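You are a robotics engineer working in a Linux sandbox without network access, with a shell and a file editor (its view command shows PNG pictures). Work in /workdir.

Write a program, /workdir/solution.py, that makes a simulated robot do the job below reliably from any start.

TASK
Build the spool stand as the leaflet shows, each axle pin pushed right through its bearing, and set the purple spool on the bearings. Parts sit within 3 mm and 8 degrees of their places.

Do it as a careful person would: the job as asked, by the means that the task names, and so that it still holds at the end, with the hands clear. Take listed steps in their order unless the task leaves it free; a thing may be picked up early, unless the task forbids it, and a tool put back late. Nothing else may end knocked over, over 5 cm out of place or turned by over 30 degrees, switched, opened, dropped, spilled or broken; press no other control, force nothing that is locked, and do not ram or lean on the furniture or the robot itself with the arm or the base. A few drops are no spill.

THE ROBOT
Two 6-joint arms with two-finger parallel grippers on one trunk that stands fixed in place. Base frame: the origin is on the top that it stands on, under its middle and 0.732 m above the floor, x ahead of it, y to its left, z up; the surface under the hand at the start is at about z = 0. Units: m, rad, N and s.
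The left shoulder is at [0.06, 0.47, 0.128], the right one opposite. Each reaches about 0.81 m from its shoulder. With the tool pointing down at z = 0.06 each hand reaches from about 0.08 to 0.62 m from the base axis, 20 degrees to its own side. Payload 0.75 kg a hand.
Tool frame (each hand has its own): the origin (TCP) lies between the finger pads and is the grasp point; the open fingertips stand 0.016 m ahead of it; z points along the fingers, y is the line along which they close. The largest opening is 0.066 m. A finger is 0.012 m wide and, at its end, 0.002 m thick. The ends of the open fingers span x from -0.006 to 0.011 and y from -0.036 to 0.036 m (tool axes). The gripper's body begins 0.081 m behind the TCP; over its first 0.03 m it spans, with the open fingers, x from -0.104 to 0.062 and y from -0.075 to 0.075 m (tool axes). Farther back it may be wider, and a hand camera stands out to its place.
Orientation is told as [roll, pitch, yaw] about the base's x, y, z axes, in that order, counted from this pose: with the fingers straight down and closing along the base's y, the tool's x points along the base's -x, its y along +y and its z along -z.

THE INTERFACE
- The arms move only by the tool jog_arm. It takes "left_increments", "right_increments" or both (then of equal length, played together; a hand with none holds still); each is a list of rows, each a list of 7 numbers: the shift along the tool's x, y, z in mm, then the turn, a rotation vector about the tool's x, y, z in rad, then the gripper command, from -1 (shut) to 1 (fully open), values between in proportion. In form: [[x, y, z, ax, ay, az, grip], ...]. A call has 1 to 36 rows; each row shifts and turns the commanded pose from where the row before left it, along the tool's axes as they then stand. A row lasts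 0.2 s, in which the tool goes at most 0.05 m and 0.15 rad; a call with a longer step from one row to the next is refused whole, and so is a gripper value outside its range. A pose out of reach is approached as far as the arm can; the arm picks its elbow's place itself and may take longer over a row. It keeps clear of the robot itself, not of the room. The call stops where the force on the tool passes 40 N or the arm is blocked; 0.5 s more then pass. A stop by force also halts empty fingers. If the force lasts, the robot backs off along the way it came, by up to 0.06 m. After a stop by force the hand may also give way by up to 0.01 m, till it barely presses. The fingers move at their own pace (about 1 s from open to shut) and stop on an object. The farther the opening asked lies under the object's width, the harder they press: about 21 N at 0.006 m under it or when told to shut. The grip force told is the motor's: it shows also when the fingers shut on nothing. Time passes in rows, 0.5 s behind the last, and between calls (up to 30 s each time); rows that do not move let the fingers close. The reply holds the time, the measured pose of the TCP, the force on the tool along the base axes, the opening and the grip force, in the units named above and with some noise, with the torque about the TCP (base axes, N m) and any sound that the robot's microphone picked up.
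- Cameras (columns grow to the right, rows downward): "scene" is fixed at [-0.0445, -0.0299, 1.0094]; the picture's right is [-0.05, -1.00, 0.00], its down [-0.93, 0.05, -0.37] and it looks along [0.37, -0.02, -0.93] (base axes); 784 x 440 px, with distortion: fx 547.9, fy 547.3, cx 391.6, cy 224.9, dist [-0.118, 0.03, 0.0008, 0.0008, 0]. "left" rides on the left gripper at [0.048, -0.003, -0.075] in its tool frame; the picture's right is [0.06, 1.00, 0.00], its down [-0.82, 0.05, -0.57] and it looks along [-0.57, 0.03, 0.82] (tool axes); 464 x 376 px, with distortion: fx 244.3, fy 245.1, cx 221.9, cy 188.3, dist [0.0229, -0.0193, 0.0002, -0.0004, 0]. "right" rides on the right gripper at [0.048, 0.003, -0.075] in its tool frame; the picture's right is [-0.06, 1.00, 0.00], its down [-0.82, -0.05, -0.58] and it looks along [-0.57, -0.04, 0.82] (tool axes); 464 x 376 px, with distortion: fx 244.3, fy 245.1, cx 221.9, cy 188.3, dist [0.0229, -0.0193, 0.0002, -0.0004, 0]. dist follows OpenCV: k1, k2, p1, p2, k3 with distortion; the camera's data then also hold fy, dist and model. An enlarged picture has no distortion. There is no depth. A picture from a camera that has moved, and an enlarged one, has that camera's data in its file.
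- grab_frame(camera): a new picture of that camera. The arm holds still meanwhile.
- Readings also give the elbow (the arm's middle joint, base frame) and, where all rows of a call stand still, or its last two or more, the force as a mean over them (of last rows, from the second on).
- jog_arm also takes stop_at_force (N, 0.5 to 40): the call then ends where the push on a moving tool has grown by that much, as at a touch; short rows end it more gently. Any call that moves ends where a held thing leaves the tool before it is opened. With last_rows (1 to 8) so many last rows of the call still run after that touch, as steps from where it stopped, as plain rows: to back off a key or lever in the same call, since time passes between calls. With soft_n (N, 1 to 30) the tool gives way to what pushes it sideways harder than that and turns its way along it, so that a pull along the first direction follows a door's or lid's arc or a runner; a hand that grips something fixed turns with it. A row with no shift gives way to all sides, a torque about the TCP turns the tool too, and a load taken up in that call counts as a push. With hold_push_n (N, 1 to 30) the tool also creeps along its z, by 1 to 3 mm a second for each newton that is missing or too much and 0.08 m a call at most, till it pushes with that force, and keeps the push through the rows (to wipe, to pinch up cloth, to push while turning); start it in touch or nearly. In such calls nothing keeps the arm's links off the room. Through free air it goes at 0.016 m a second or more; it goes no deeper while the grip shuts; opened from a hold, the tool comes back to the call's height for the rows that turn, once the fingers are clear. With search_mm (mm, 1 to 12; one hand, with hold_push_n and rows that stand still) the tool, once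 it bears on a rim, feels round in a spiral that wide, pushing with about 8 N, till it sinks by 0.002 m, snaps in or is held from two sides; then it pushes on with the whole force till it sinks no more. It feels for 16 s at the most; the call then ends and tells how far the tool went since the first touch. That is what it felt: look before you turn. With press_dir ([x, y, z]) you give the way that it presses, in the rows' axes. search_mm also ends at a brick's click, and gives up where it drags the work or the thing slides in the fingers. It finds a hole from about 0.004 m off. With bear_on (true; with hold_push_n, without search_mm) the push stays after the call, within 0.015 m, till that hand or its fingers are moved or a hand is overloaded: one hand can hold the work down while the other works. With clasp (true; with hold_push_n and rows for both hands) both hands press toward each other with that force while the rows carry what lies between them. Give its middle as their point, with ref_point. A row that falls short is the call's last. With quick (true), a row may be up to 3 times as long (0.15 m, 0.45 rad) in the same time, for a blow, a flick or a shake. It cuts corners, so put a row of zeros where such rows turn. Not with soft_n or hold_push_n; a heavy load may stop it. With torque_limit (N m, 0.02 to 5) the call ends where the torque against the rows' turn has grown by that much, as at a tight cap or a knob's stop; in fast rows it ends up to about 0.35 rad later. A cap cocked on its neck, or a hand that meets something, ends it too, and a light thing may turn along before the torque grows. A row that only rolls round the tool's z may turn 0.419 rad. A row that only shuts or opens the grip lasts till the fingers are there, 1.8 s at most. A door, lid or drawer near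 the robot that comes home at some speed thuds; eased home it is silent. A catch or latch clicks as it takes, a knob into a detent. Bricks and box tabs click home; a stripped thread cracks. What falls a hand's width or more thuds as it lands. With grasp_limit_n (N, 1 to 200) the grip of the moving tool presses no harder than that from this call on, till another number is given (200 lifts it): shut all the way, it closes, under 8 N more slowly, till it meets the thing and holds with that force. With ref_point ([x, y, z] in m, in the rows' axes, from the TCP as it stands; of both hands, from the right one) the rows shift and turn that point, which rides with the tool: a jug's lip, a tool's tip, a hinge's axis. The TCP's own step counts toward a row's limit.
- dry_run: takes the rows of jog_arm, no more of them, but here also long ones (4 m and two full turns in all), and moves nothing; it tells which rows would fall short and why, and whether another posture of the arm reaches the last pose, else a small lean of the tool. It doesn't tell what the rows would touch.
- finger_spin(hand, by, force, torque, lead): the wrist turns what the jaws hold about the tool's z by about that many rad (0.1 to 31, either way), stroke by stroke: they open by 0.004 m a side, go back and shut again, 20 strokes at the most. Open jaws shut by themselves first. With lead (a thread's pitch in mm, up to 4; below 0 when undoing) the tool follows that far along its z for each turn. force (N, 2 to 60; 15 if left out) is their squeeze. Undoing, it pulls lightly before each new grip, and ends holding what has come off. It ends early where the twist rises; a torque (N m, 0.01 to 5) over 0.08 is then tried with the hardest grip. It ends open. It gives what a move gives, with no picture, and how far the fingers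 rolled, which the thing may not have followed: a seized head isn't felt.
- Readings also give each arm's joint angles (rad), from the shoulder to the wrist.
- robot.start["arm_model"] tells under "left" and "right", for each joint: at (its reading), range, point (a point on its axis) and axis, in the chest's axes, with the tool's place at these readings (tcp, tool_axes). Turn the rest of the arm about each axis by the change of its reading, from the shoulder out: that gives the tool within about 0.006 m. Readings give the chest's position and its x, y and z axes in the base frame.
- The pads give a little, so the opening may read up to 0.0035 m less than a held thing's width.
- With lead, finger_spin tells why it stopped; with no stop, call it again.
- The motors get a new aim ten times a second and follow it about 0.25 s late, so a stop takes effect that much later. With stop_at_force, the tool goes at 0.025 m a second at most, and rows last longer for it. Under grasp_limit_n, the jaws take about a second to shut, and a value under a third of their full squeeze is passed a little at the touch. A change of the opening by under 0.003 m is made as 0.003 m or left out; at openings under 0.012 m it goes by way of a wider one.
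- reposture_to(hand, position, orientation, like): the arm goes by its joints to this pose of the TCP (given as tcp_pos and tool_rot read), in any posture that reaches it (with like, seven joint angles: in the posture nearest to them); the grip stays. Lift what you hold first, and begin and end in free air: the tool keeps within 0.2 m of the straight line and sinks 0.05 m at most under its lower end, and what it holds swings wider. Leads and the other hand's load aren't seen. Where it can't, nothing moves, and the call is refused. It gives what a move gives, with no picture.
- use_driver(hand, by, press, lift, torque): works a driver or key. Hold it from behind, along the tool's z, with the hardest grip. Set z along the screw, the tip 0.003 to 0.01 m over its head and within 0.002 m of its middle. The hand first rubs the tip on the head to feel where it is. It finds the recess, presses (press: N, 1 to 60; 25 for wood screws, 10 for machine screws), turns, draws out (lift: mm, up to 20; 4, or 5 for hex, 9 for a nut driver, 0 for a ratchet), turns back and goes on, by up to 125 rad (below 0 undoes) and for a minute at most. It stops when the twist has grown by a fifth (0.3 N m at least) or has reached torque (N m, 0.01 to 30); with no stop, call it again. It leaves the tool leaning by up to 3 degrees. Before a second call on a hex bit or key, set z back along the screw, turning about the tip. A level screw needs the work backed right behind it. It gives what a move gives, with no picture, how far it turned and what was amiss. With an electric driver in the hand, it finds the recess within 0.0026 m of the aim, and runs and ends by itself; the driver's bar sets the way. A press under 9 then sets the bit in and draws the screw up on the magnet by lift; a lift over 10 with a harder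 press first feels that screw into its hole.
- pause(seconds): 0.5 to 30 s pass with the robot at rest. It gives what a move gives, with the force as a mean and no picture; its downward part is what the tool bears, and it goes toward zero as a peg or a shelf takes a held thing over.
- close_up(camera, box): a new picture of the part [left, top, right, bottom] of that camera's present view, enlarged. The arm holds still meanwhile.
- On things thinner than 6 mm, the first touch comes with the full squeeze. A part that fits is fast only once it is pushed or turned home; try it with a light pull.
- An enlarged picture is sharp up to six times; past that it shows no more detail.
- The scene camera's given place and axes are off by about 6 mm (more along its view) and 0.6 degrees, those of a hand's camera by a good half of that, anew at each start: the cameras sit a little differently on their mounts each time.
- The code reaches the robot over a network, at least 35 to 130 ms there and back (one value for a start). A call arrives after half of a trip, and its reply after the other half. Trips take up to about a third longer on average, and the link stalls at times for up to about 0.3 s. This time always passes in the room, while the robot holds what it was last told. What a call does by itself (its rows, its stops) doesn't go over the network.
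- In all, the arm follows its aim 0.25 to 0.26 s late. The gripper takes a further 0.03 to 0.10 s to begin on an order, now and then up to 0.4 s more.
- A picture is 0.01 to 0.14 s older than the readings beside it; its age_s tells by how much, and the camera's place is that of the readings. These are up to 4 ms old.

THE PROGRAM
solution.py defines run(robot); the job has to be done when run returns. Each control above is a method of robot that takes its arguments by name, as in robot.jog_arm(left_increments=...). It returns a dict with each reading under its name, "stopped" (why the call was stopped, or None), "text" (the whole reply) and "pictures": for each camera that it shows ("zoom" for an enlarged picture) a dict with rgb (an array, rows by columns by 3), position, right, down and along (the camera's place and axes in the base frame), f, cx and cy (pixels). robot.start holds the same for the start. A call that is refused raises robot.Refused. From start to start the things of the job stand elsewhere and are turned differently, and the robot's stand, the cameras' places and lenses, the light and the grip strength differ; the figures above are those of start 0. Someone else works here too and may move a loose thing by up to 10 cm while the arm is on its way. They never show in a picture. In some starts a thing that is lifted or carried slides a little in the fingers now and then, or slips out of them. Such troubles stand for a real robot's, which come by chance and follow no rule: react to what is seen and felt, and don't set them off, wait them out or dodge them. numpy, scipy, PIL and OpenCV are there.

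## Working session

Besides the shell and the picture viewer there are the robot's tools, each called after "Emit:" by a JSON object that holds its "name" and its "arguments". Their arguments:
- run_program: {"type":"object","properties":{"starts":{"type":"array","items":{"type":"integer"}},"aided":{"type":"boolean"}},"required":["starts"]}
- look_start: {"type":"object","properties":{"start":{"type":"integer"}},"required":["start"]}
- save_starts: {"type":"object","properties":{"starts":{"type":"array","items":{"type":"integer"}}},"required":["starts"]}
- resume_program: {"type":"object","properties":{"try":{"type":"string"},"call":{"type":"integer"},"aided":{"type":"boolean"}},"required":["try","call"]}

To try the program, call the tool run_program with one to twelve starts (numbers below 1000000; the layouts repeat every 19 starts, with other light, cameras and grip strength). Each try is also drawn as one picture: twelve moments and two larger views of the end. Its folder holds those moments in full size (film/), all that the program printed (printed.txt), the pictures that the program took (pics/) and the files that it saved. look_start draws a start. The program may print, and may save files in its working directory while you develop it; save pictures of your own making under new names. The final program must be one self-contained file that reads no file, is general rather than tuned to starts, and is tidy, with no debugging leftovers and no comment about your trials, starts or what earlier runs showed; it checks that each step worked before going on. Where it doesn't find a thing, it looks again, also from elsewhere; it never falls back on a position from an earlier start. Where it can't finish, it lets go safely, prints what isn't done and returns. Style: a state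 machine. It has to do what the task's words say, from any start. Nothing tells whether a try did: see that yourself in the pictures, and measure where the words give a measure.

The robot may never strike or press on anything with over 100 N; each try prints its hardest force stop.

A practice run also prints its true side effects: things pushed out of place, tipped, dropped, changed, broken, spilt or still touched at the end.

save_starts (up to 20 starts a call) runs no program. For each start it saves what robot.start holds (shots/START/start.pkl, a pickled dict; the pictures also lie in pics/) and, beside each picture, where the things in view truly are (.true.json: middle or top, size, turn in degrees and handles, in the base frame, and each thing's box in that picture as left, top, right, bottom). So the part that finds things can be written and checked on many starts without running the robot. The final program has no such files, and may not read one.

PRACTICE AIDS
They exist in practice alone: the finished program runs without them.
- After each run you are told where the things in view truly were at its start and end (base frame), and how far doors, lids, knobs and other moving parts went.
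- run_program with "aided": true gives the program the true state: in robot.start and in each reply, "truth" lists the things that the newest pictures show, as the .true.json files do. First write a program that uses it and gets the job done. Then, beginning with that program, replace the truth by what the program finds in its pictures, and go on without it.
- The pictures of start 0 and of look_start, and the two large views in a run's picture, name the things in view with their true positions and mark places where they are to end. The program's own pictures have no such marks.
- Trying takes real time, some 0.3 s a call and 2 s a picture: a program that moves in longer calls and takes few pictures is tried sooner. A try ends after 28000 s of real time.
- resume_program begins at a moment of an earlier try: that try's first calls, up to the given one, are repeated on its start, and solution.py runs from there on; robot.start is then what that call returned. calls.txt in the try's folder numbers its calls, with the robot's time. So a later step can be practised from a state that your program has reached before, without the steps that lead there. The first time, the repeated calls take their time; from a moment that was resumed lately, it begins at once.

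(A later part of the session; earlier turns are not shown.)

```bash
cd /workdir; sed -n 721,850p dev/src/f_job.py; cat dev/src/d_hand.py dev/src/e_room.py
```

```text
        self.let_go(hand, 26, 22)
        return self.check_pin

    def watch_stand(self):
        """The spool hides the stand from the hand that carries it, so the other hand comes to watch from the side."""
        hand, watcher, room = self.hand, self.other(self.hand), self.room
        self.see_held_spool(hand, hand.look())
        seat = room.stand.place @ shift(z=SPOOL_Z)
        release = self.need(hand, settings(seat, hand.held), width=SPOOL_WIDTH)
        taken = cKDTree(np.vstack([apply(shift(z=z) @ release, hand_points(OPEN)) for z in (0, 50)] + SPOOL.placed(seat)))
        facings = np.degrees(heading(seat)) + np.array([45, -45, 135, -135, 30, -30, 150, -150, 60, -60, 120, -120])
        poses = [pose for pose in sights(seat[:3, 3] - [0, 0, 40], facings, (-25, -35, -15), (130, 160, 190), 40)
                 if (pose[:3, 3] - seat[:3, 3]) @ (watcher.shoulder - hand.shoulder) > 0
                 and taken.query(apply(pose, hand_points(OPEN)))[0].min() > 40]
        self.spool_goal = inv(room.stand.place) @ release @ hand.held
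        self.station(hand)
        self.travel(watcher, self.need(watcher, poses), OPEN)
        self.station(watcher)
        expected = Thing(STAND, room.stand.place)
        if expected.strays(self.see_stand(watcher, watcher.look()), 20, 10):
            self.dismiss_helper()
            return self.watch_stand
        return self.set_spool

    def spool_offset(self, spool):
        """The spool's place, as the watching hand sees it, and how far the foot of its flanges is from where it belongs."""
        look = self.helper.look()
        fingers_there = [apply(self.hand.tip(), solid) for solid in hand_solids(self.hand.width)]
        stand = self.see_stand(self.helper, look, SPOOL.placed(spool) + fingers_there)
        self.helper.enlarge(look, SPOOL, spool, 10)
        fit = look.find(SPOOL, spool, [6, 6, 6, 0.015, 0.001, 0.015], [8, 5, 3, 2, 1, 1], 15, fingers_there)
        if fit.support < 0.6:
            raise Trouble("the spool is not to be seen over the stand")
        own = unrolled(inv(stand) @ fit.place)
        return fit.place, apply(own, [0, 0, -SPOOL_RADIUS]) - [0, 0, SPOOL_Z - SPOOL_RADIUS]

    def set_spool(self):
        """Lowers the held spool onto the bearings, guided by the watching hand."""
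        hand, room = self.hand, self.room

        def aim(height):
            return room.stand.place @ shift(z=height) @ self.spool_goal @ inv(hand.held)

        self.travel(hand, aim(20))
        for _ in range(8):
            spool, (x, y, z) = self.spool_offset(hand.tip() @ hand.held)
            hand.held = inv(hand.tip()) @ spool
            if z < 2 and max(abs(x), abs(y)) < 3:
                room.spool.place = spool
                self.let_go(hand, OPEN, 50)
                return self.check_spool
            if abs(x) < 2.5 and abs(y) < 1.5:
                hand.go(aim(-1.5), step=6, free=False)
            else:
                hand.go(aim(13), step=12)
                foot = apply(inv(aim(0)), apply(room.stand.place, [0, 0, SPOOL_Z - SPOOL_RADIUS]))
                hand.settle(aim(13), [1.5, 0.8, 2], foot, room.stand.place[:3, :3])
        raise Trouble("the spool does not get down to the bearings")

    def check_spool(self):
        self.room.spool.place, offset = self.spool_offset(self.room.spool.place)
        self.spool_seated = np.abs(offset).max() < 3
        if not self.spool_seated:
            raise Trouble("the spool does not sit on the bearings")
        self.dismiss_helper()
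        return self.choose

    def recover(self):
        """After a trouble: up and away, then another try with what is still held, or a fresh look at everything."""
        hand = self.hand
        if self.thing:
            self.thing.failures += 1
        if hand is None:
            return self.survey
        for each in self.hands:
            each.synced = False
        hand.grip(hand.opening)
        if hand.thing and hand.width < 3:
            self.lose(hand)
        if not hand.thing and hand.opening == 0:
            hand.grip(min(hand.width + 14, OPEN))
        if hand.tip()[2, 3] < TALLEST + 20:
            hand.go(shift(z=25) @ hand.tip(), step=10, free=False)
        self.dismiss_helper()
        if not hand.thing:
            return self.survey
        self.watch(self.scene_look())
        return self.goal if hand.thing.failures % 2 else self.put_back

    def lose(self, hand):
        """Notes that the fingers are empty; a bearing may have dropped into a pocket."""
        thing = hand.thing
        thing.place = hand.tip() @ hand.held
        for pocket in self.room.pockets:
            near = norm((self.room.stand.place @ pocket.seat)[:3, 3] - thing.at) < 70
            pocket.doubtful |= thing.shape is BEARING and near and not pocket.has_bearing
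        self.forget(thing)
        hand.take(None, None)

    def put_back(self):
        """Sets the held thing down where it was taken."""
        self.put_down(self.hand, self.taken_at)
        return self.survey

    def finish(self):
        """Puts back what is still held, takes the hands away and tells what is not done."""
        for hand in self.hands:
            try:
                if hand.thing:
                    self.put_back()
                self.rest(hand)
            except (Trouble, self.refusal) as trouble:
                print(f"The {hand.name} hand stays where it is: {trouble}")
        pockets = self.room.pockets
        missing = [f"{count} {name}" for name, count in (("bearing(s)", sum(not pocket.has_bearing for pocket in pockets)),
                                                         ("pin(s)", sum(not pocket.pin_home for pocket in pockets)),
                                                         ("spool", int(not self.spool_seated))) if count]
        print("Not done: " + ", ".join(missing) + " not in place." if missing else "The stand is built and the spool is on it.")


def run(robot):
    job = Job(robot)
    job.run(job.survey)


# ---------------------------------------------------------------- hands and their cameras

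OFFSET_SIGMAS = np.array([0.03, 0.01, 0.01, 0.06, 0.025, 0.04])


class Hand(Drive):
    """An arm with its camera. It learns how far its joints are from their readings by looking at the stand."""

    def __init__(self, robot, name):
        super().__init__(robot, name)
        self.side = np.sign(self.shoulder[1])
        self.camera = Camera(robot, name)
        self.mount = inv(self.chain.forward(self.q)[0]) @ self.camera.first.pose
        self.tip_in_camera = inv(self.mount) @ FINGERTIP
        self.thing, self.held = None, None
        self.state, self.covariance = np.zeros(9), np.zeros((9, 9))

    def forget_offsets(self):
        self.state[:6], self.body.zero = 0, self.chain.zero
        self.covariance = np.diag(np.r_[OFFSET_SIGMAS, 0, 0, 0] ** 2)

    def expect_stand(self, pose, distance, angle):
        """Takes the stand to be at a pose, give or take that much."""
        self.state[6:] = pose[0, 3], pose[1, 3], heading(pose)
        self.covariance[6:], self.covariance[:, 6:] = 0, 0
        self.covariance[6:, 6:] = np.diag(np.square([distance, distance, angle]))

    @property
    def stand(self):
        x, y, angle = self.state[6:]
        return shift(x, y, BOARD_Z) @ turn(z=angle)

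    def learn(self, look, fit):
        """One Kalman step on the joints' offsets and the stand's place, from a fit of the stand."""
        def seen(state):
            self.state, self.body.zero = state, self.chain.zero - state[:6]
            look.camera = self.tip(look.q) @ inv(self.tip_in_camera)
            return to_twist(inv(fit.pose) @ inv(look.camera) @ self.stand)

        prior = state = self.state
        lever = np.eye(6)
        lever[:3, 3:] = np.cross(np.eye(3), -apply(inv(fit.pose), self.tip_in_camera[:3, 3])).T
        noise = fit.covariance + lever @ np.diag(np.square([0.7] * 3 + [rad(0.3)] * 3)) @ lever.T
        for _ in range(2):
            miss = seen(state)
            jacobian = np.transpose([(seen(state + step) - miss) / 1e-4 for step in np.eye(9) * 1e-4])
            gain = self.covariance @ jacobian.T @ inv(jacobian @ self.covariance @ jacobian.T + noise)
            state = prior - gain @ (miss + jacobian @ (prior - state))
        seen(state)
        self.covariance = (np.eye(9) - gain @ jacobian) @ self.covariance
        fit.place = look.camera @ fit.pose

    def agree(self, state, covariance):
        """One Kalman step towards the stand's place as the other hand has it; this is what tells the first joint's offset."""
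        noise = covariance[6:, 6:] + np.diag(np.square([1.5, 1.5, rad(0.6)]))
        gain = self.covariance[:, 6:] @ inv(self.covariance[6:, 6:] + noise)
        self.state = self.state + gain @ (state[6:] - self.state[6:])
        self.covariance = self.covariance - gain @ self.covariance[6:]
        self.body.zero = self.chain.zero - self.state[:6]

    def look(self):
        view = self.camera.picture()
        q = self.chain.inverse(view.pose @ inv(self.mount), self.q)
        self.q = self.q if q is None else q
        look = Look(view, self.tip() @ inv(self.tip_in_camera),
                    [apply(self.tip_in_camera, solid) for solid in hand_solids(self.width)])
        look.q = self.q
        return look

    def enlarge(self, look, shape, place, margin):
        """Adds to a look an enlarged picture of a thing."""
        look.views.append(self.camera.enlarged(np.vstack(shape.placed(inv(look.camera) @ place)), margin))

    def find_fingers(self, views):
        """Measures where the fingertips are in the camera's frame, from the pictures that show them best."""
        shape, expected = fingers(self.width), inv(self.mount) @ FINGERTIP
        sigmas, reaches = [6, 6, 6, 0.01, 0.01, 0.01], [5, 4, 3, 2.1, 1, 1]
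        fit = max((track([view], shape, slide(view, shape, expected, 12), sigmas, reaches, expected=expected)
                   for view in views), key=lambda fit: fit.support)
        if fit.support > 0.7:
            self.tip_in_camera = track(views, shape, fit.pose, sigmas, [1, 1], expected=expected).pose
        return fit.support > 0.7

    def take(self, thing, held):
        """Notes what the fingers hold, and its pose in their frame."""
        self.thing, self.held = thing, held
        self.load, self.pace = (0.3, 0.5) if thing and thing.shape is SPOOL else (0.0, 1.0)

    def load_solids(self):
        return self.thing.shape.placed(self.tip() @ self.held) if self.thing else []


# ---------------------------------------------------------------- what is known of the room

FIXTURE_TOP = BOARD_Z + 8
PARTS_TOP = BOARD_Z + 30
TALLEST = BOARD_Z + 2 * SPOOL_RADIUS


class Thing:
    """A thing and where it was last seen."""

    def __init__(self, shape, place):
        self.shape, self.place = shape, place
        self.failures, self.confirmed = 0, False

    @property
    def at(self):
        return self.place[:3, 3]

    @property
    def middle(self):
        """The middle of its thickest part."""
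        return apply(self.place, self.shape.solids[0].mean(0))

    @property
    def upended(self):
        """Whether its axis points up."""
        return abs(self.place[2, 1]) > 0.55

    @property
    def handling(self):
        """How wide it is between the fingers, how far they open for it, and from how high they come down."""
        if self.shape is BEARING:
            return (2 * BEARING_RADIUS, 36, 20) if self.upended else (BEARING_WIDTH, 24, 22)
        return (HEAD_WIDTH, 32, 22) if self.shape is PIN else (SPOOL_WIDTH, OPEN, 42)

    def distance(self, points):
        return self.shape.distance(apply(inv(self.place), points)).min()

    def coincides(self, other):
        return other.shape is self.shape and norm((other.middle - self.middle)[:2]) < 14

    def strays(self, place, distance, angle):
        """Whether another place differs from its own by more than that."""
        along = self.place[:3, 1] @ place[:3, 1]
        return norm(place[:3, 3] - self.at) > distance or (along if self.shape is PIN else abs(along)) < np.cos(rad(angle))


class Pocket:
    """One of the four places for a bearing and its pin; the poses are in the stand's frame."""

    def __init__(self, x, side):
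        self.seat = shift(x, side * RAIL_Y, AXLE_Z)
        self.hole = shift(x, side * WALL_Y, AXLE_Z) @ turn(z=np.pi * (side > 0))
        self.has_bearing = self.doubtful = self.has_pin = self.pin_home = False
        self.pin_gap, self.pin_roll, self.touches = 0.0, 0.0, 0


class Room:
    """The board, the things on it and what the hands have to keep clear of."""

    def __init__(self):
        self.board = self.stand = self.spool = self.cradle = self.helper = None
        self.loose, self.mistaken = [], []
        self.pockets = [Pocket(x, side) for side in (-1, 1) for x in (AXLE_X, -AXLE_X)]

    def level(self, point):
        """The height of the ground at a point; None where no part is looked for, as on the leaflet."""
        x, y, _ = apply(inv(self.board), point)
        if not (-BOARD_X - 150 < x < BOARD_X + 30 and abs(y) < BOARD_Y + 150):
            return None
        return BOARD_Z if abs(x) < BOARD_X and abs(y) < BOARD_Y else 0.0

    def fitted(self):
        """The heads of the pins that are in the stand."""
        return [Thing(PIN, self.stand.place @ pocket.hole) for pocket in self.pockets if pocket.has_pin]

    def things(self, shape=None):
        return [thing for thing in [self.stand, self.spool] + self.loose if thing and shape in (None, thing.shape)]

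    def clearance(self, points, skip=()):
        """How near points come to the robot's post, the leaflet behind the board, a thing, or a helping hand."""
        gaps = [(norm(points[:, :2] - [5, 0], axis=1) - np.where(points[:, 2] < 70, 55, 32)).min()]
        if self.board is not None:
            x, _, z = apply(inv(self.board), points).T
            gaps.append((BOARD_X + 25 + 0.36 * z - x).min())
        if self.helper is not None:
            gaps.append(self.helper.query(points)[0].min() - 10)
        if not self.spool:
            gaps.append(points[:, 2].min() - TALLEST)
        others = self.things() + (self.fitted() if self.stand not in skip else [])
        return min(gaps + [thing.distance(points) for thing in others if thing not in skip])

    def is_fitted(self, thing):
        return any(thing.coincides(pin) for pin in self.fitted())

    def note(self, shape, place):
        """Keeps a pin or bearing that was seen, unless it is known already or has proved a mistake before."""
        thing = Thing(shape, place)
        if not any(thing.coincides(other) for other in self.loose + self.fitted() + self.mistaken):
            self.loose.append(thing)
```

```bash
cd /workdir; cat dev/src/a_geom.py dev/src/c_arm.py
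```

```text
"""Builds the spool stand: four bearings, four axle pins, then the spool on top.

Lengths are in mm and angles in rad. A pose is a 4 x 4 matrix; "a_in_b" takes points of frame a to frame b.
"""
import itertools

import cv2
import numpy as np
from scipy.spatial import cKDTree
from scipy.spatial.transform import Rotation

inv = np.linalg.inv
norm = np.linalg.norm
rad = np.radians


# ---------------------------------------------------------------- geometry

def unit(v):
    return v / (norm(v, axis=-1, keepdims=True) + 1e-12)


def shift(x=0.0, y=0.0, z=0.0):
    pose = np.eye(4)
    pose[:3, 3] = x, y, z
    return pose


def turn(x=0.0, y=0.0, z=0.0):
    pose = np.eye(4)
    pose[:3, :3] = cv2.Rodrigues(np.array([x, y, z], float))[0]
    return pose


def from_twist(twist):
    """The pose that shifts by the first three numbers and turns by the last three."""
    return shift(*twist[:3]) @ turn(*twist[3:])


def to_twist(pose):
    return np.r_[pose[:3, 3], Rotation.from_matrix(pose[:3, :3]).as_rotvec()]


def pose_of(axes, origin):
    pose = shift(*origin)
    pose[:3, :3] = Rotation.from_matrix(np.transpose(axes)).as_matrix()
    return pose


def apply(pose, points):
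    return np.asarray(points, float) @ pose[:3, :3].T + pose[:3, 3]


def gap(pose, target):
    """Shift and turn from a pose to a target, along the world's axes."""
    return np.r_[target[:3, 3] - pose[:3, 3], Rotation.from_matrix(target[:3, :3] @ pose[:3, :3].T).as_rotvec()]


def heading(pose):
    return np.arctan2(pose[1, 0], pose[0, 0])


def wrap(angle, period=2 * np.pi):
    return (angle + period / 2) % period - period / 2


def box(low, high):
    return np.array(list(itertools.product(*zip(low, high))), float)


def ring(radius, y, count=48, phase=0.0):
    """Points of a circle round the y axis."""
    angles = phase + np.arange(count) * 2 * np.pi / count
    return np.c_[radius * np.cos(angles), np.full(count, y), radius * np.sin(angles)]


def cylinder(radius, low, high):
    return np.vstack([ring(radius, low), ring(radius, high)])


def box_distance(points, low, high):
    """How far points lie outside a box; negative inside it."""
    beyond = np.maximum(np.subtract(low, points), np.subtract(points, high))
    return norm(np.maximum(beyond, 0), axis=-1) + np.minimum(beyond.max(-1), 0)


def levelled(pose):
    """The pose without its tilt."""
    return shift(*pose[:3, 3]) @ turn(z=heading(pose))


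def unrolled(pose):
    """The pose turned about its y axis till its x axis is level."""
    x = unit(np.cross(pose[:3, 1], [0, 0, 1]))
    return pose_of([x, pose[:3, 1], np.cross(x, pose[:3, 1])], pose[:3, 3])


DOWN = turn(y=np.pi)


def posture(facing, lean=0):
    """A hand over its fingertips: its camera faces that way (degrees), and its body leans by that much the same way."""
    return turn(z=rad(facing)) @ turn(y=rad(lean)) @ DOWN


# ---------------------------------------------------------------- arms

JOINTS = [0, 1, 3, 4, 5, 6]
OPEN = 66.0
ROW_SHIFT, ROW_TURN = 40.0, 0.135
SAG_PER_TORQUE = np.array([0, -3.2, -1.5, -17.0, -8.0, 0]) * 1e-3
FRICTION = np.array([2.5, 12.0, 7.5, 3.5, 4.5, 4.0]) * 1e-3
FRICTION_PER_TORQUE = np.array([0, 1.2, 0, 0, 0, 0]) * 1e-3
LEAST_STEP = np.array([3.0, 4.0, 4.0, 3.5, 4.0, 4.0]) * 1e-3


class Trouble(Exception):
    """A step did not come off."""


class Chain:
    """The kinematics of one arm."""

    def __init__(self, start, name):
        model = start["arm_model"][name]
        chest = np.array(start["chest position"])
        self.zero = np.array(model["at"])[JOINTS]
        self.points = (np.array(model["point"])[JOINTS] + chest) * 1e3
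        self.axes = unit(np.array(model["axis"])[JOINTS])
        self.limits = np.array(model["range"])[JOINTS]
        self.tool = pose_of(model["tool_axes"], (np.array(model["tcp"]) + chest) * 1e3)

    def forward(self, q):
        """The tool's pose, its Jacobian and a point on each joint's axis."""
        pose, axes, points = np.eye(4), np.empty((6, 3)), np.empty((6, 3))
        for i in range(6):
            axes[i], points[i] = pose[:3, :3] @ self.axes[i], apply(pose, self.points[i])
            link = turn(*self.axes[i] * (q[i] - self.zero[i]))
            link[:3, 3] = self.points[i] - link[:3, :3] @ self.points[i]
            pose = pose @ link
        pose = pose @ self.tool
        return pose, np.vstack([np.cross(axes, pose[:3, 3] - points).T, axes.T]), points

    def inverse(self, target, q):
        """Joint angles near q that give the pose, or None."""
        scale = np.array([1e-3, 1e-3, 1e-3, 1, 1, 1])
        for _ in range(40):
            pose, jacobian, _ = self.forward(q)
            error, jacobian = gap(pose, target) * scale, jacobian * scale[:, None]
            if np.abs(error).max() < 1e-5:
                return q
            step = np.linalg.solve(jacobian.T @ jacobian + 1e-6 * np.eye(6), jacobian.T @ error)
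            q = q + step * min(1, 0.3 / np.abs(step).max())
        return None

    def allows(self, q, margin):
        """Whether the joints keep a margin from their ends, and the elbow from being straight."""
        return q is not None and q[2] > 0.3 + margin and bool(
            np.all(q > self.limits[:, 0] + margin) and np.all(q < self.limits[:, 1] - margin))

    def torques(self, q, load=0.0):
        """Roughly what gravity puts on each joint, in N m."""
        pose, jacobian, points = self.forward(q)
        masses = ((2, (points[1] + points[2]) / 2, 1.0), (3, (points[2] + points[3]) / 2, 0.8),
                  (6, apply(pose, [0, 0, -110]), 0.9), (6, pose[:3, 3], load))
        torques = np.zeros(6)
        for count, centre, mass in masses:
            moments = np.cross(centre - points[:count], [0, 0, -9.81e-3 * mass])
            torques[:count] += (jacobian[3:, :count].T * moments).sum(1)
        return torques


class Drive:
    """Moves one arm so that its readings come to rest where asked, in spite of sag and friction."""

    def __init__(self, robot, name):
        self.robot, self.name = robot, name
        self.chain, self.body = Chain(robot.start, name), Chain(robot.start, name)
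        self.shoulder = self.chain.points[1]
        self.body.tool = self.body.tool @ FINGERTIP
        self.read(robot.start)
        self.command = self.chain.forward(self.q)[0]
        self.opening = OPEN
        self.load, self.pace = 0.0, 1.0
        self.learnt = {1: np.zeros(6), -1: np.zeros(6)}
        self.synced = False

    def read(self, reply):
        pose = shift(*np.array(reply[self.name + "_tcp_pos"]) * 1e3)
        pose[:3, :3] = Rotation.from_euler("xyz", reply[self.name + "_tool_rot"]).as_matrix() @ DOWN[:3, :3]
        angles = np.array(reply[self.name + "_joint angles"])[JOINTS]
        exact = self.chain.inverse(pose, angles)
        self.q = angles if exact is None else exact
        self.width = reply[self.name + "_width"] * 1e3
        self.force = np.array(reply[self.name + "_wrist_force"])

    def lead(self, q, ways):
        """How far the command has to lie from q for joints that go the given ways (-1, 0 or 1)."""
        torques = self.chain.torques(q, self.load)
        middle = SAG_PER_TORQUE * torques + (self.learnt[1] + self.learnt[-1]) / 2
        half = FRICTION + FRICTION_PER_TORQUE * np.abs(torques) + (self.learnt[1] - self.learnt[-1]) / 2
        return middle + ways * half

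    def rows_to(self, pose):
        twist = to_twist(inv(self.command) @ pose)
        count = int(max(norm(twist[:3]) / 48, norm(twist[3:]) / 0.147)) + 1
        start, rows = self.command, []
        for i in range(1, count + 1):
            command = start @ from_twist(twist * i / count)
            rows.append([*map(float, to_twist(inv(self.command) @ command)), float(self.opening / OPEN * 2 - 1)])
            self.command = command
        return rows

    def play(self, rows, **manner):
        for i in range(0, len(rows), 36):
            reply = self.robot.jog_arm(**{self.name + "_increments": rows[i:i + 36]}, **manner)
            self.read(reply)
            if reply["stopped"] or "out of reach" in reply["text"]:
                self.command, self.synced = self.chain.forward(self.q)[0], False
                raise Trouble(f"the {self.name} hand stopped: {reply['stopped'] or 'out of reach'}")

    def follow(self, path, opening=None, free=True):
        """Goes through joint angles, one row each. In free air it learns from where it comes to rest."""
        self.opening = self.opening if opening is None else opening
        rows, start, last, ways = [], self.q, self.q, np.zeros(6)
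        for q in path:
            moving = np.abs(q - last) > 1e-3
            ways = np.where(moving, np.sign(q - last), ways)
            last = np.where(moving, q, last)
            rows += self.rows_to(self.chain.forward(q + self.lead(q, ways))[0])
        rows += self.rows_to(self.command) + self.rows_to(self.chain.forward(path[-1] + self.lead(path[-1], 0))[0])
        self.play(rows)
        if free and not self.synced:
            self.reposture(path[-1])
        elif free:
            error = np.clip(path[-1] - self.q, -0.012, 0.012)
            for way in (1, -1):
                self.learnt[way] += 0.3 * error * (ways == way) * (np.abs(path[-1] - start) > 0.6 * LEAST_STEP)

    def reposture(self, q):
        """Goes to joint angles by the joints, which also tells the commanded pose anew."""
        pose = self.chain.forward(q + self.lead(q, 0))[0]
        angles = Rotation.from_matrix(pose[:3, :3] @ DOWN[:3, :3].T).as_euler("xyz")
        self.read(self.robot.reposture_to(hand=self.name, position=(pose[:3, 3] / 1e3).tolist(),
                                          orientation=angles.tolist(), like=np.insert(q, 2, 0).tolist()))
        self.command, self.synced = pose, True

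    def grip(self, opening):
        self.opening = opening
        self.play(self.rows_to(self.command))

    def bear_down(self, force):
        """Presses straight down on what the fingertips stand on: the command leads by as much as the joints yield."""
        rows = []
        for load in np.linspace(self.load, -force / 9.81, 8):
            self.load = load
            rows += self.rows_to(self.chain.forward(self.q + self.lead(self.q, 0))[0])
        self.play(rows + self.rows_to(self.command) * 3)

    def tip(self, q=None):
        """Where the fingertips truly are, as far as that is known."""
        return self.body.forward(self.q if q is None else q)[0]

    def solve(self, target, margin):
        """Joint angles that put the fingertips at a pose, or None."""
        x, y, _ = target[:3, 3] - self.shoulder
        q = np.array([np.arctan2(y, x) * self.chain.axes[0, 2], 0.3, 1.3, 0, 1.5, 0])
        pose, jacobian, _ = self.body.forward(q)
        q[5] = heading(inv(pose) @ target) * (jacobian[3:, 5] @ pose[:3, 2])
        q = self.body.inverse(target, q)
        return wrap(q) if q is not None and self.chain.allows(wrap(q), margin) else None

    def line(self, q, target, step=ROW_SHIFT):
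        """Joint angles that take the fingertips from those of q straight to a pose, or None."""
        start, path = self.tip(q), []
        way = gap(start, target)
        count = int(max(norm(way[:3]) / step, norm(way[3:]) / ROW_TURN) / self.pace) + 1
        for part in np.arange(1, count + 1) / count:
            pose = turn(*way[3:] * part) @ start
            pose[:3, 3] = start[:3, 3] + way[:3] * part
            q = self.body.inverse(pose, q)
            if not self.chain.allows(q, 0.0):
                return None
            path.append(q)
        return path

    def swing(self, q, target):
        """Joint angles that go evenly from q to others."""
        poses = [self.tip(between) for between in np.linspace(q, target, 9)]
        steps = np.array([gap(a, b) for a, b in zip(poses, poses[1:])])
        rows = 8 * max(norm(steps[:, :3], axis=1).max() / ROW_SHIFT, norm(steps[:, 3:], axis=1).max() / ROW_TURN)
        return list(np.linspace(q, target, int(rows / self.pace) + 2))

    def go(self, target, step=ROW_SHIFT, opening=None, free=True):
        path = self.line(self.q, target, step)
        if path is None:
            raise Trouble(f"the {self.name} hand cannot reach {target[:3, 3].round()}")
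        self.follow(path, opening, free)

    def settle(self, target, slack, point=(0, 0, 0), axes=np.eye(3), tries=6):
        """Nudges till a point that rides with the fingertips is within slack of its place, along the given axes."""
        for _ in range(tries + 1):
            tip = self.tip()
            lever = np.cross(np.eye(3), tip[:3, :3] @ np.array(point, float)).T
            weights = np.block([[axes.T, axes.T @ lever], [np.zeros((3, 3)), np.eye(3)]])
            weights /= np.r_[slack, [rad(1.5)] * 3][:, None]
            error = weights @ gap(tip, target)
            if np.abs(error).max() < 1 or _ == tries or not self.nudge(error, weights):
                return np.abs(error).max() < 1.5

    def nudge(self, error, weights):
        """One small step against a weighted error, by those joints alone that can make it in spite of stiction."""
        jacobian = weights @ self.body.forward(self.q)[1]
        best = (error @ error, None)
        for chosen in itertools.product((False, True), repeat=6):
            chosen, step = np.array(chosen), np.zeros(6)
            if not chosen.any():
                continue
            step[chosen] = np.linalg.lstsq(jacobian[:, chosen], error, rcond=None)[0]
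            step[chosen] = np.sign(step[chosen]) * np.maximum(np.abs(step), LEAST_STEP)[chosen]
            cost = ((error - jacobian @ step) ** 2).sum() + ((jacobian * 0.4 * LEAST_STEP * chosen) ** 2).sum()
            if cost < best[0]:
                best = (cost, step)
        if best[1] is not None:
            self.follow([self.q + best[1]])
        return best[1] is not None
```

```bash
cd /workdir; cat dev/src/b_wshapes.py; cat dev/t_plan.py; cat dev/tr.sh; cat dev/ed.py
```

```text
# ---------------------------------------------------------------- the things

BOARD_Z = 9.0
FINGERTIP = shift(2.5, 0, 16)

RAIL_Y, RAIL_HALF, SLOT_HALF, RAIL_END, RAIL_TOP = 23.5, 7.97, 3.8, 55.0, 25.7
PLATE_X, PLATE_Y, PLATE_TOP = 62.0, 48.0, 4.19
AXLE_X, AXLE_Z, AXLE_PLAY = 36.0, 17.9, 0.9
WALL_Y = RAIL_Y + RAIL_HALF


def finger(width, side, length=70.0):
    """One finger's wedge, in the frame between the fingertips."""
    return np.array([[x, side * (width / 2 + y), -back] for back in (0, length)
                     for x in (5.04 + 0.188 * back, -5.04 - 0.36 * back) for y in (0.097 * back, 1.68 + 0.444 * back)])


def fingers(width):
    return Shape("dark", [finger(width, 1), finger(width, -1)],
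                 usable=lambda p: p[:, 2] > np.where(p[:, 0] > 0, -30, -44))


def hand_solids(width):
    """What of a hand its own camera sees: the fingers and their carriers."""
    return [finger(width, side) for side in (1, -1)] + [
        box([-30, side * (width / 2 + 7), -80], [20, side * (width / 2 + 90), -55]) for side in (1, -1)]


def hand_points(width):
    """Points all over a hand: fingers, rail, camera, side block, motor and wrist."""
    wedges = [finger(width, side, length)[4:] for side in (1, -1) for length in (0, 6, 12, 19, 27, 37, 50, 70)]
    blocks = [([-20, -76, -110], [20, 76, -86]), ([20, -8, -104], [58, 8, -85]), ([-120, -21, -150], [-70, 21, -106]),
              ([-70, -18, -145], [10, 18, -110]), ([-40, -40, -235], [36, 40, -145])]
    return np.vstack(wedges + [list(itertools.product(*(np.linspace(a, b, int((b - a) / 22) + 2) for a, b in zip(*block))))
                               for block in blocks])


class Stand(Shape):
    """The teal base: origin under its middle, x along the rails."""

    def __init__(self):
        round_edge = [(1.5 - 1.5 * np.cos(a), z + 1.5 * np.sin(a * way))
                      for z, way in ((1.5, -1), (PLATE_TOP - 1.5, 1)) for a in np.linspace(0, np.pi / 2, 4)]
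        solids = [np.array([[sx * (PLATE_X - inset), sy * (PLATE_Y - inset), z]
                            for inset, z in round_edge for sx in (-1, 1) for sy in (-1, 1)])]
        self.lines, self.blocks = [], []
        for rail in (-RAIL_Y, RAIL_Y):
            solids.append(box([-RAIL_END, rail - SLOT_HALF, 2], [RAIL_END, rail + SLOT_HALF, 18.9]))
            for side in (-1, 1):
                out, brim, slot = (rail + side * y for y in (RAIL_HALF, SLOT_HALF + 1.5, SLOT_HALF))
                profile = [(out, PLATE_TOP), (out, RAIL_TOP), (brim, RAIL_TOP), (slot, RAIL_TOP - 1.5)]
                solids.append(np.array([[x, y, z] for x in (-RAIL_END, RAIL_END) for y, z in profile + [(slot, 2)]]))
                self.blocks.append((min(out, slot), max(out, slot)))
                self.lines += [((-RAIL_END, y, z), (RAIL_END, y, z), 40) for y, z in profile]
                self.lines += [((x, out, PLATE_TOP), (x, out, RAIL_TOP), 8) for x in (-RAIL_END, RAIL_END)]
                self.lines += [((x, out, RAIL_TOP), (x, brim, RAIL_TOP), 2) for x in (-RAIL_END, RAIL_END)]
            self.lines += [((x, rail - RAIL_HALF, PLATE_TOP), (x, rail + RAIL_HALF, PLATE_TOP), 6) for x in (-RAIL_END, RAIL_END)]
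        super().__init__("teal", solids, [turn(z=rad(a)) for a in range(-90, 90, 15)])

    def distance(self, points):
        points = np.c_[np.abs(points[:, :2]), points[:, 2]]
        plate = box_distance(points, [-PLATE_X, -PLATE_Y, -9], [PLATE_X, PLATE_Y, 1])
        rail = box_distance(points, [-RAIL_END, RAIL_Y - RAIL_HALF, 0], [RAIL_END, WALL_Y, RAIL_TOP])
        bearing = norm(points - [AXLE_X, RAIL_Y, RAIL_TOP - 2], axis=1) - 5
        return np.minimum(plate, np.minimum(rail, bearing))

    def behind_wall(self, points, eye):
        hidden, way = np.zeros(len(points), bool), eye - points
        for low, high in self.blocks:
            ends = (np.array([[-RAIL_END + 0.2, low + 0.2, 0], [RAIL_END - 0.2, high - 0.2, RAIL_TOP - 0.8]])[:, None] - points) / way
            hidden |= np.maximum(ends.min(0).max(1), 0) < ends.max(0).min(1)
        return hidden

    def edges(self, view, pose):
        eye = inv(pose)[:3, 3] + 1e-6
        points = [np.linspace(a, b, 2 * count + 1)[1::2] for a, b, count in self.lines]
        tangents = [np.tile(np.subtract(b, a), (count, 1)) for a, b, count in self.lines]
        for side, x in itertools.product((-1, 1), (-AXLE_X, AXLE_X)):
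            if side * eye[1] > WALL_Y + 10:
                points.append(ring(5.13, side * WALL_Y, 20) + [x, 0, AXLE_Z])
                tangents.append(ring(1, 0, 20, np.pi / 2))
        points, tangents = np.vstack(points), unit(np.vstack(tangents))
        pixels = view.project(apply(pose, points))
        way = unit(view.project(apply(pose, points + 0.1 * tangents)) - pixels)
        keep = ~self.behind_wall(points, eye) & view.at(view.mask(self.placed(pose), -2), pixels)
        inner = points[keep], np.c_[way[:, 1], -way[:, 0]][keep], np.zeros(keep.sum(), bool)
        return tuple(np.concatenate(pair) for pair in zip(self.outline(view, pose), inner))


STAND = Stand()

# A pin's origin is where its shaft leaves the head, and the shaft runs along +y.
HEAD_LENGTH, HEAD_WIDTH, SHAFT_LENGTH = 14.25, 15.15, 16.75
HEAD = np.vstack([ring((HEAD_WIDTH / 2 - 0.93 * (1 - np.cos(a))) / np.cos(np.pi / 8), y + way * 0.93 * np.sin(a), 8, np.pi / 8)
                  for y, way in ((0.93 - HEAD_LENGTH, -1), (-0.93, 1)) for a in np.linspace(0, np.pi / 2, 4)])
SHAFT = np.vstack([ring(3.97, -1), ring(3.97, SHAFT_LENGTH - 1.95), ring(2.6, SHAFT_LENGTH)])
PIN = Shape("yellow", [HEAD, SHAFT], [shift(z=HEAD_WIDTH / 2) @ turn(z=rad(a)) for a in range(0, 360, 15)]
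            + [shift(z=HEAD_LENGTH) @ turn(z=rad(a)) @ turn(x=np.pi / 2) for a in (0, 22)])


class PinHead(Shape):
    """The head of a pin that is in its hole; the edges of its top flat tell how it is turned."""

    def __init__(self):
        super().__init__("yellow", [HEAD], usable=lambda p: (p[:, 1] < -1) | (np.abs(p[:, 0]) > 4.5))

    def edges(self, view, pose):
        corners = ring(HEAD_WIDTH / 2 / np.cos(np.pi / 8), 0, 8, np.pi / 8)
        corners = corners[corners @ unit(inv(pose)[:3, 3] * [1, 0, 1]) > 5]
        points = np.array([corner - [0, y, 0] for corner in corners for y in np.linspace(2, HEAD_LENGTH - 2, 15)])
        way = unit(view.project(apply(pose, points + [0, 0.1, 0])) - view.project(apply(pose, points)))
        inner = points, np.c_[way[:, 1], -way[:, 0]], np.zeros(len(points), bool)
        return tuple(np.concatenate(pair) for pair in zip(self.outline(view, pose), inner))


PIN_HEAD = PinHead()

# The origin of a bearing and of the spool is its middle, and its axis is y.
BEARING_RADIUS, BEARING_WIDTH = 11.0, 7.0
SPOOL_RADIUS, SPOOL_WIDTH, FLANGE, WINDING_RADIUS = 70.0, 50.0, 3.0, 58.0
SPOOL_Z = AXLE_Z - AXLE_PLAY + np.sqrt((SPOOL_RADIUS + BEARING_RADIUS) ** 2 - AXLE_X ** 2)


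class Bearing(Shape):
    """Known by the red seal on the face that is turned to the camera."""

    def __init__(self, racked=False):
        upright = [shift(z=BEARING_RADIUS) @ turn(z=rad(a)) for a in range(-90, 90, 15)]
        flat = [] if racked else [shift(z=BEARING_WIDTH / 2) @ turn(x=np.pi / 2)]
        super().__init__("red", [cylinder(BEARING_RADIUS, -BEARING_WIDTH / 2, BEARING_WIDTH / 2)], upright + flat)
        self.racked = racked
        self.guises += [] if racked else [Bearing(racked=True)]

    def parts(self, eye):
        face = np.copysign(BEARING_WIDTH / 2, eye[1])
        rack = box([-12, face, -12], [12, face, -5])
        return [ring(9.2, face)], [ring(5.95, face)] + [rack] * self.racked


class Spool(Shape):
    """Known by the purple winding, part of which the nearer flange hides."""

    def __init__(self):
        super().__init__("purple", [cylinder(SPOOL_RADIUS, -SPOOL_WIDTH / 2, SPOOL_WIDTH / 2)],
                         [shift(z=SPOOL_RADIUS) @ turn(z=rad(a)) for a in range(-90, 90, 10)])

    def parts(self, eye):
        inner, side = SPOOL_WIDTH / 2 - FLANGE, np.sign(eye[1])
        flange = cylinder(SPOOL_RADIUS, side * inner, side * SPOOL_WIDTH / 2)
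        return [cylinder(WINDING_RADIUS, -inner, inner)], [flange] if abs(eye[1]) > inner else []


BEARING, SPOOL = Bearing(), Spool()


BOARD_X, BOARD_Y = 145.0, 350.0
CHOCK_X, CHOCK_HALF, CHOCK_Y, CHOCK_TOP = 33.5, 4.5, 35.0, 6.0


def find_board(look):
    """The light kit board on the darker table: how clearly it shows, and the pose of its top."""
    points, sheet, found = grid(500, 700, 4) + [350, 0, BOARD_Z], grid(400, 400, 4), []
    light = look.top_view(points)
    edges = np.nan_to_num(light - np.nanmedian(light)).astype(np.float32)
    edges = np.clip(cv2.GaussianBlur(edges, (0, 0), 0.7) - cv2.GaussianBlur(edges, (0, 0), 3), -0.15, 0.15) / 0.15
    for angle in rad(np.arange(-45, 46)):
        own = apply(turn(z=-angle), sheet)
        rims = [inside(own, BOARD_X + more, BOARD_Y + more) * 1.0 for more in (-10, 0, 10)]
        score, point = best_place(correlate(edges, 2 * rims[1] - rims[0] - rims[2]), points)
        found.append((score / 2, shift(*point) @ turn(z=angle)))
    return max(found, key=lambda item: item[0])


def darkness(light):
    """1 where a top view of the board shows something dark, 0 on the bare board, nan where it shows nothing."""
    return ramp(np.nanpercentile(light, 70) - light, 0.35, 0.65)


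def find_chocks(dark, points):
    """The middle between the two dark chocks, from the darkness at a 2 mm grid of points along the board's axes."""
    sheet = grid(CHOCK_X + 14, CHOCK_Y + 10, 2)
    sheet[..., 0] = np.abs(sheet[..., 0]) - CHOCK_X
    bars, around = inside(sheet, CHOCK_HALF, CHOCK_Y), inside(sheet, CHOCK_HALF + 8, CHOCK_Y + 8)
    return best_place(correlate(1.5 * dark - 0.5, bars) - 1.4 * correlate(dark, around & ~bars), points)


def shows_seated_bearing(look, stand, seat):
    """Whether there is steel where a seated bearing's top would be, and the teal stand all round it."""
    view, pose = look.views[-1], inv(look.camera) @ stand
    body = BEARING.solids[0]
    grow = int(1.5 * view.focal[0] / (pose @ seat)[2, 3]) + 1
    free = ~view.mask(look.blockers, grow)
    top = view.mask([apply(pose @ seat, body[body[:, 2] > 7])], -grow // 2) & free
    around = view.mask(STAND.placed(pose), -grow) & free & view.mask([apply(pose @ seat, body)], 6 * grow)
    around &= ~view.mask([apply(pose @ seat, body)], 2 * grow)
    teal = view.colour("teal")
    shares = teal[top].sum() / max(top.sum(), 1), teal[around].sum() / max(around.sum(), 1)
    look.shares = shares
    return top.any() and shares[0] < 0.4 and shares[1] > 0.85
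from ck import *
from layouts import *
import time
g,job=ck('022_start0',420);globals().update({k:v for k,v in g.items() if k[0]!='_'})
room=job.room;room.loose=[];room.helper=job.helper=None
for h in job.hands: h.take(None,None)
for i in range(19):
    bx,by=BX[i];sx,sy,a=SP[i];t=time.time()
    room.stand.place=shift(bx,by,9);room.board=shift(bx+10,by,9);room.spool.place=shift(bx+sx,by+sy,79)@turn(z=rad(a-90));room.cradle=None
    for p in room.pockets: p.has_pin=p.pin_home=False
    way=job.spool_in_the_way()
    if way: room.spool.place=shift(bx+30,by-230,79)
    out=[]
    for p in room.pockets:
        f=job.fitting(p)
        out.append('-' if not f else f"{f[0].name[0]}{[k for k,G in enumerate(PIN_GRIPS) if G is f[1]][0]}h{[k for k,G in enumerate(holds(p)) if np.allclose(G,f[2])][0]} e{job.ease(f[0],room.stand.place@p.hole@f[1],[room.stand],26):.1f}")
    print(i,bx,by,way,out,round(time.time()-t,1))
#!/bin/bash
# tr.sh run_dir [from_call] [to_call]: compact trace
awk -v a=${2:-0} -v b=${3:-99999} '$1+0>=a && $1+0<=b' /workdir/runs/$1*/trace.txt | grep -v "find spool 0.9[0-9]* [0-9][0-9] \|find stand [01].[0-9]* [0-9][0-9] \|spot stand \[\]\|spot spool \[\]\|spot bearing \[\]\|spot pin \[\]\| CHOOSE\| ASSIGN" | sed 's/  */ /g; s/\[ /[/g; s/\. /  /g;s/  */ /g' | cut -c1-170
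V='/workdir/dev/src/b_vision.py';S='/workdir/dev/src/b_wshapes.py';J='/workdir/dev/src/f_job.py';R='/workdir/dev/src/e_room.py';A='/workdir/dev/src/c_arm.py';H='/workdir/dev/src/d_hand.py';G='/workdir/dev/src/a_geom.py';D='/workdir/dev/dbg.py'
def sub(f,a,b,n=1):
    s=open(f).read();assert s.count(a)>=1,(f,a);assert n==0 or s.count(a)==n,(a,s.count(a));open(f,'w').write(s.replace(a,b))
def method(f,name,new,indent=4):
    """replace a whole def (to the next def/class at same or lower indent)"""
    import re
    s=open(f).read();pad=' '*indent
    m=re.search(r'^%sdef %s\(.*?(?=^\n+(?: {0,%d})(?:def |class |@|# ----|[A-Z_]+ = )|\Z)'%(pad,name,indent),s,re.S|re.M);assert m,name
    open(f,'w').write(s[:m.start()]+new.strip('\n')+'\n'+s[m.end():])
```

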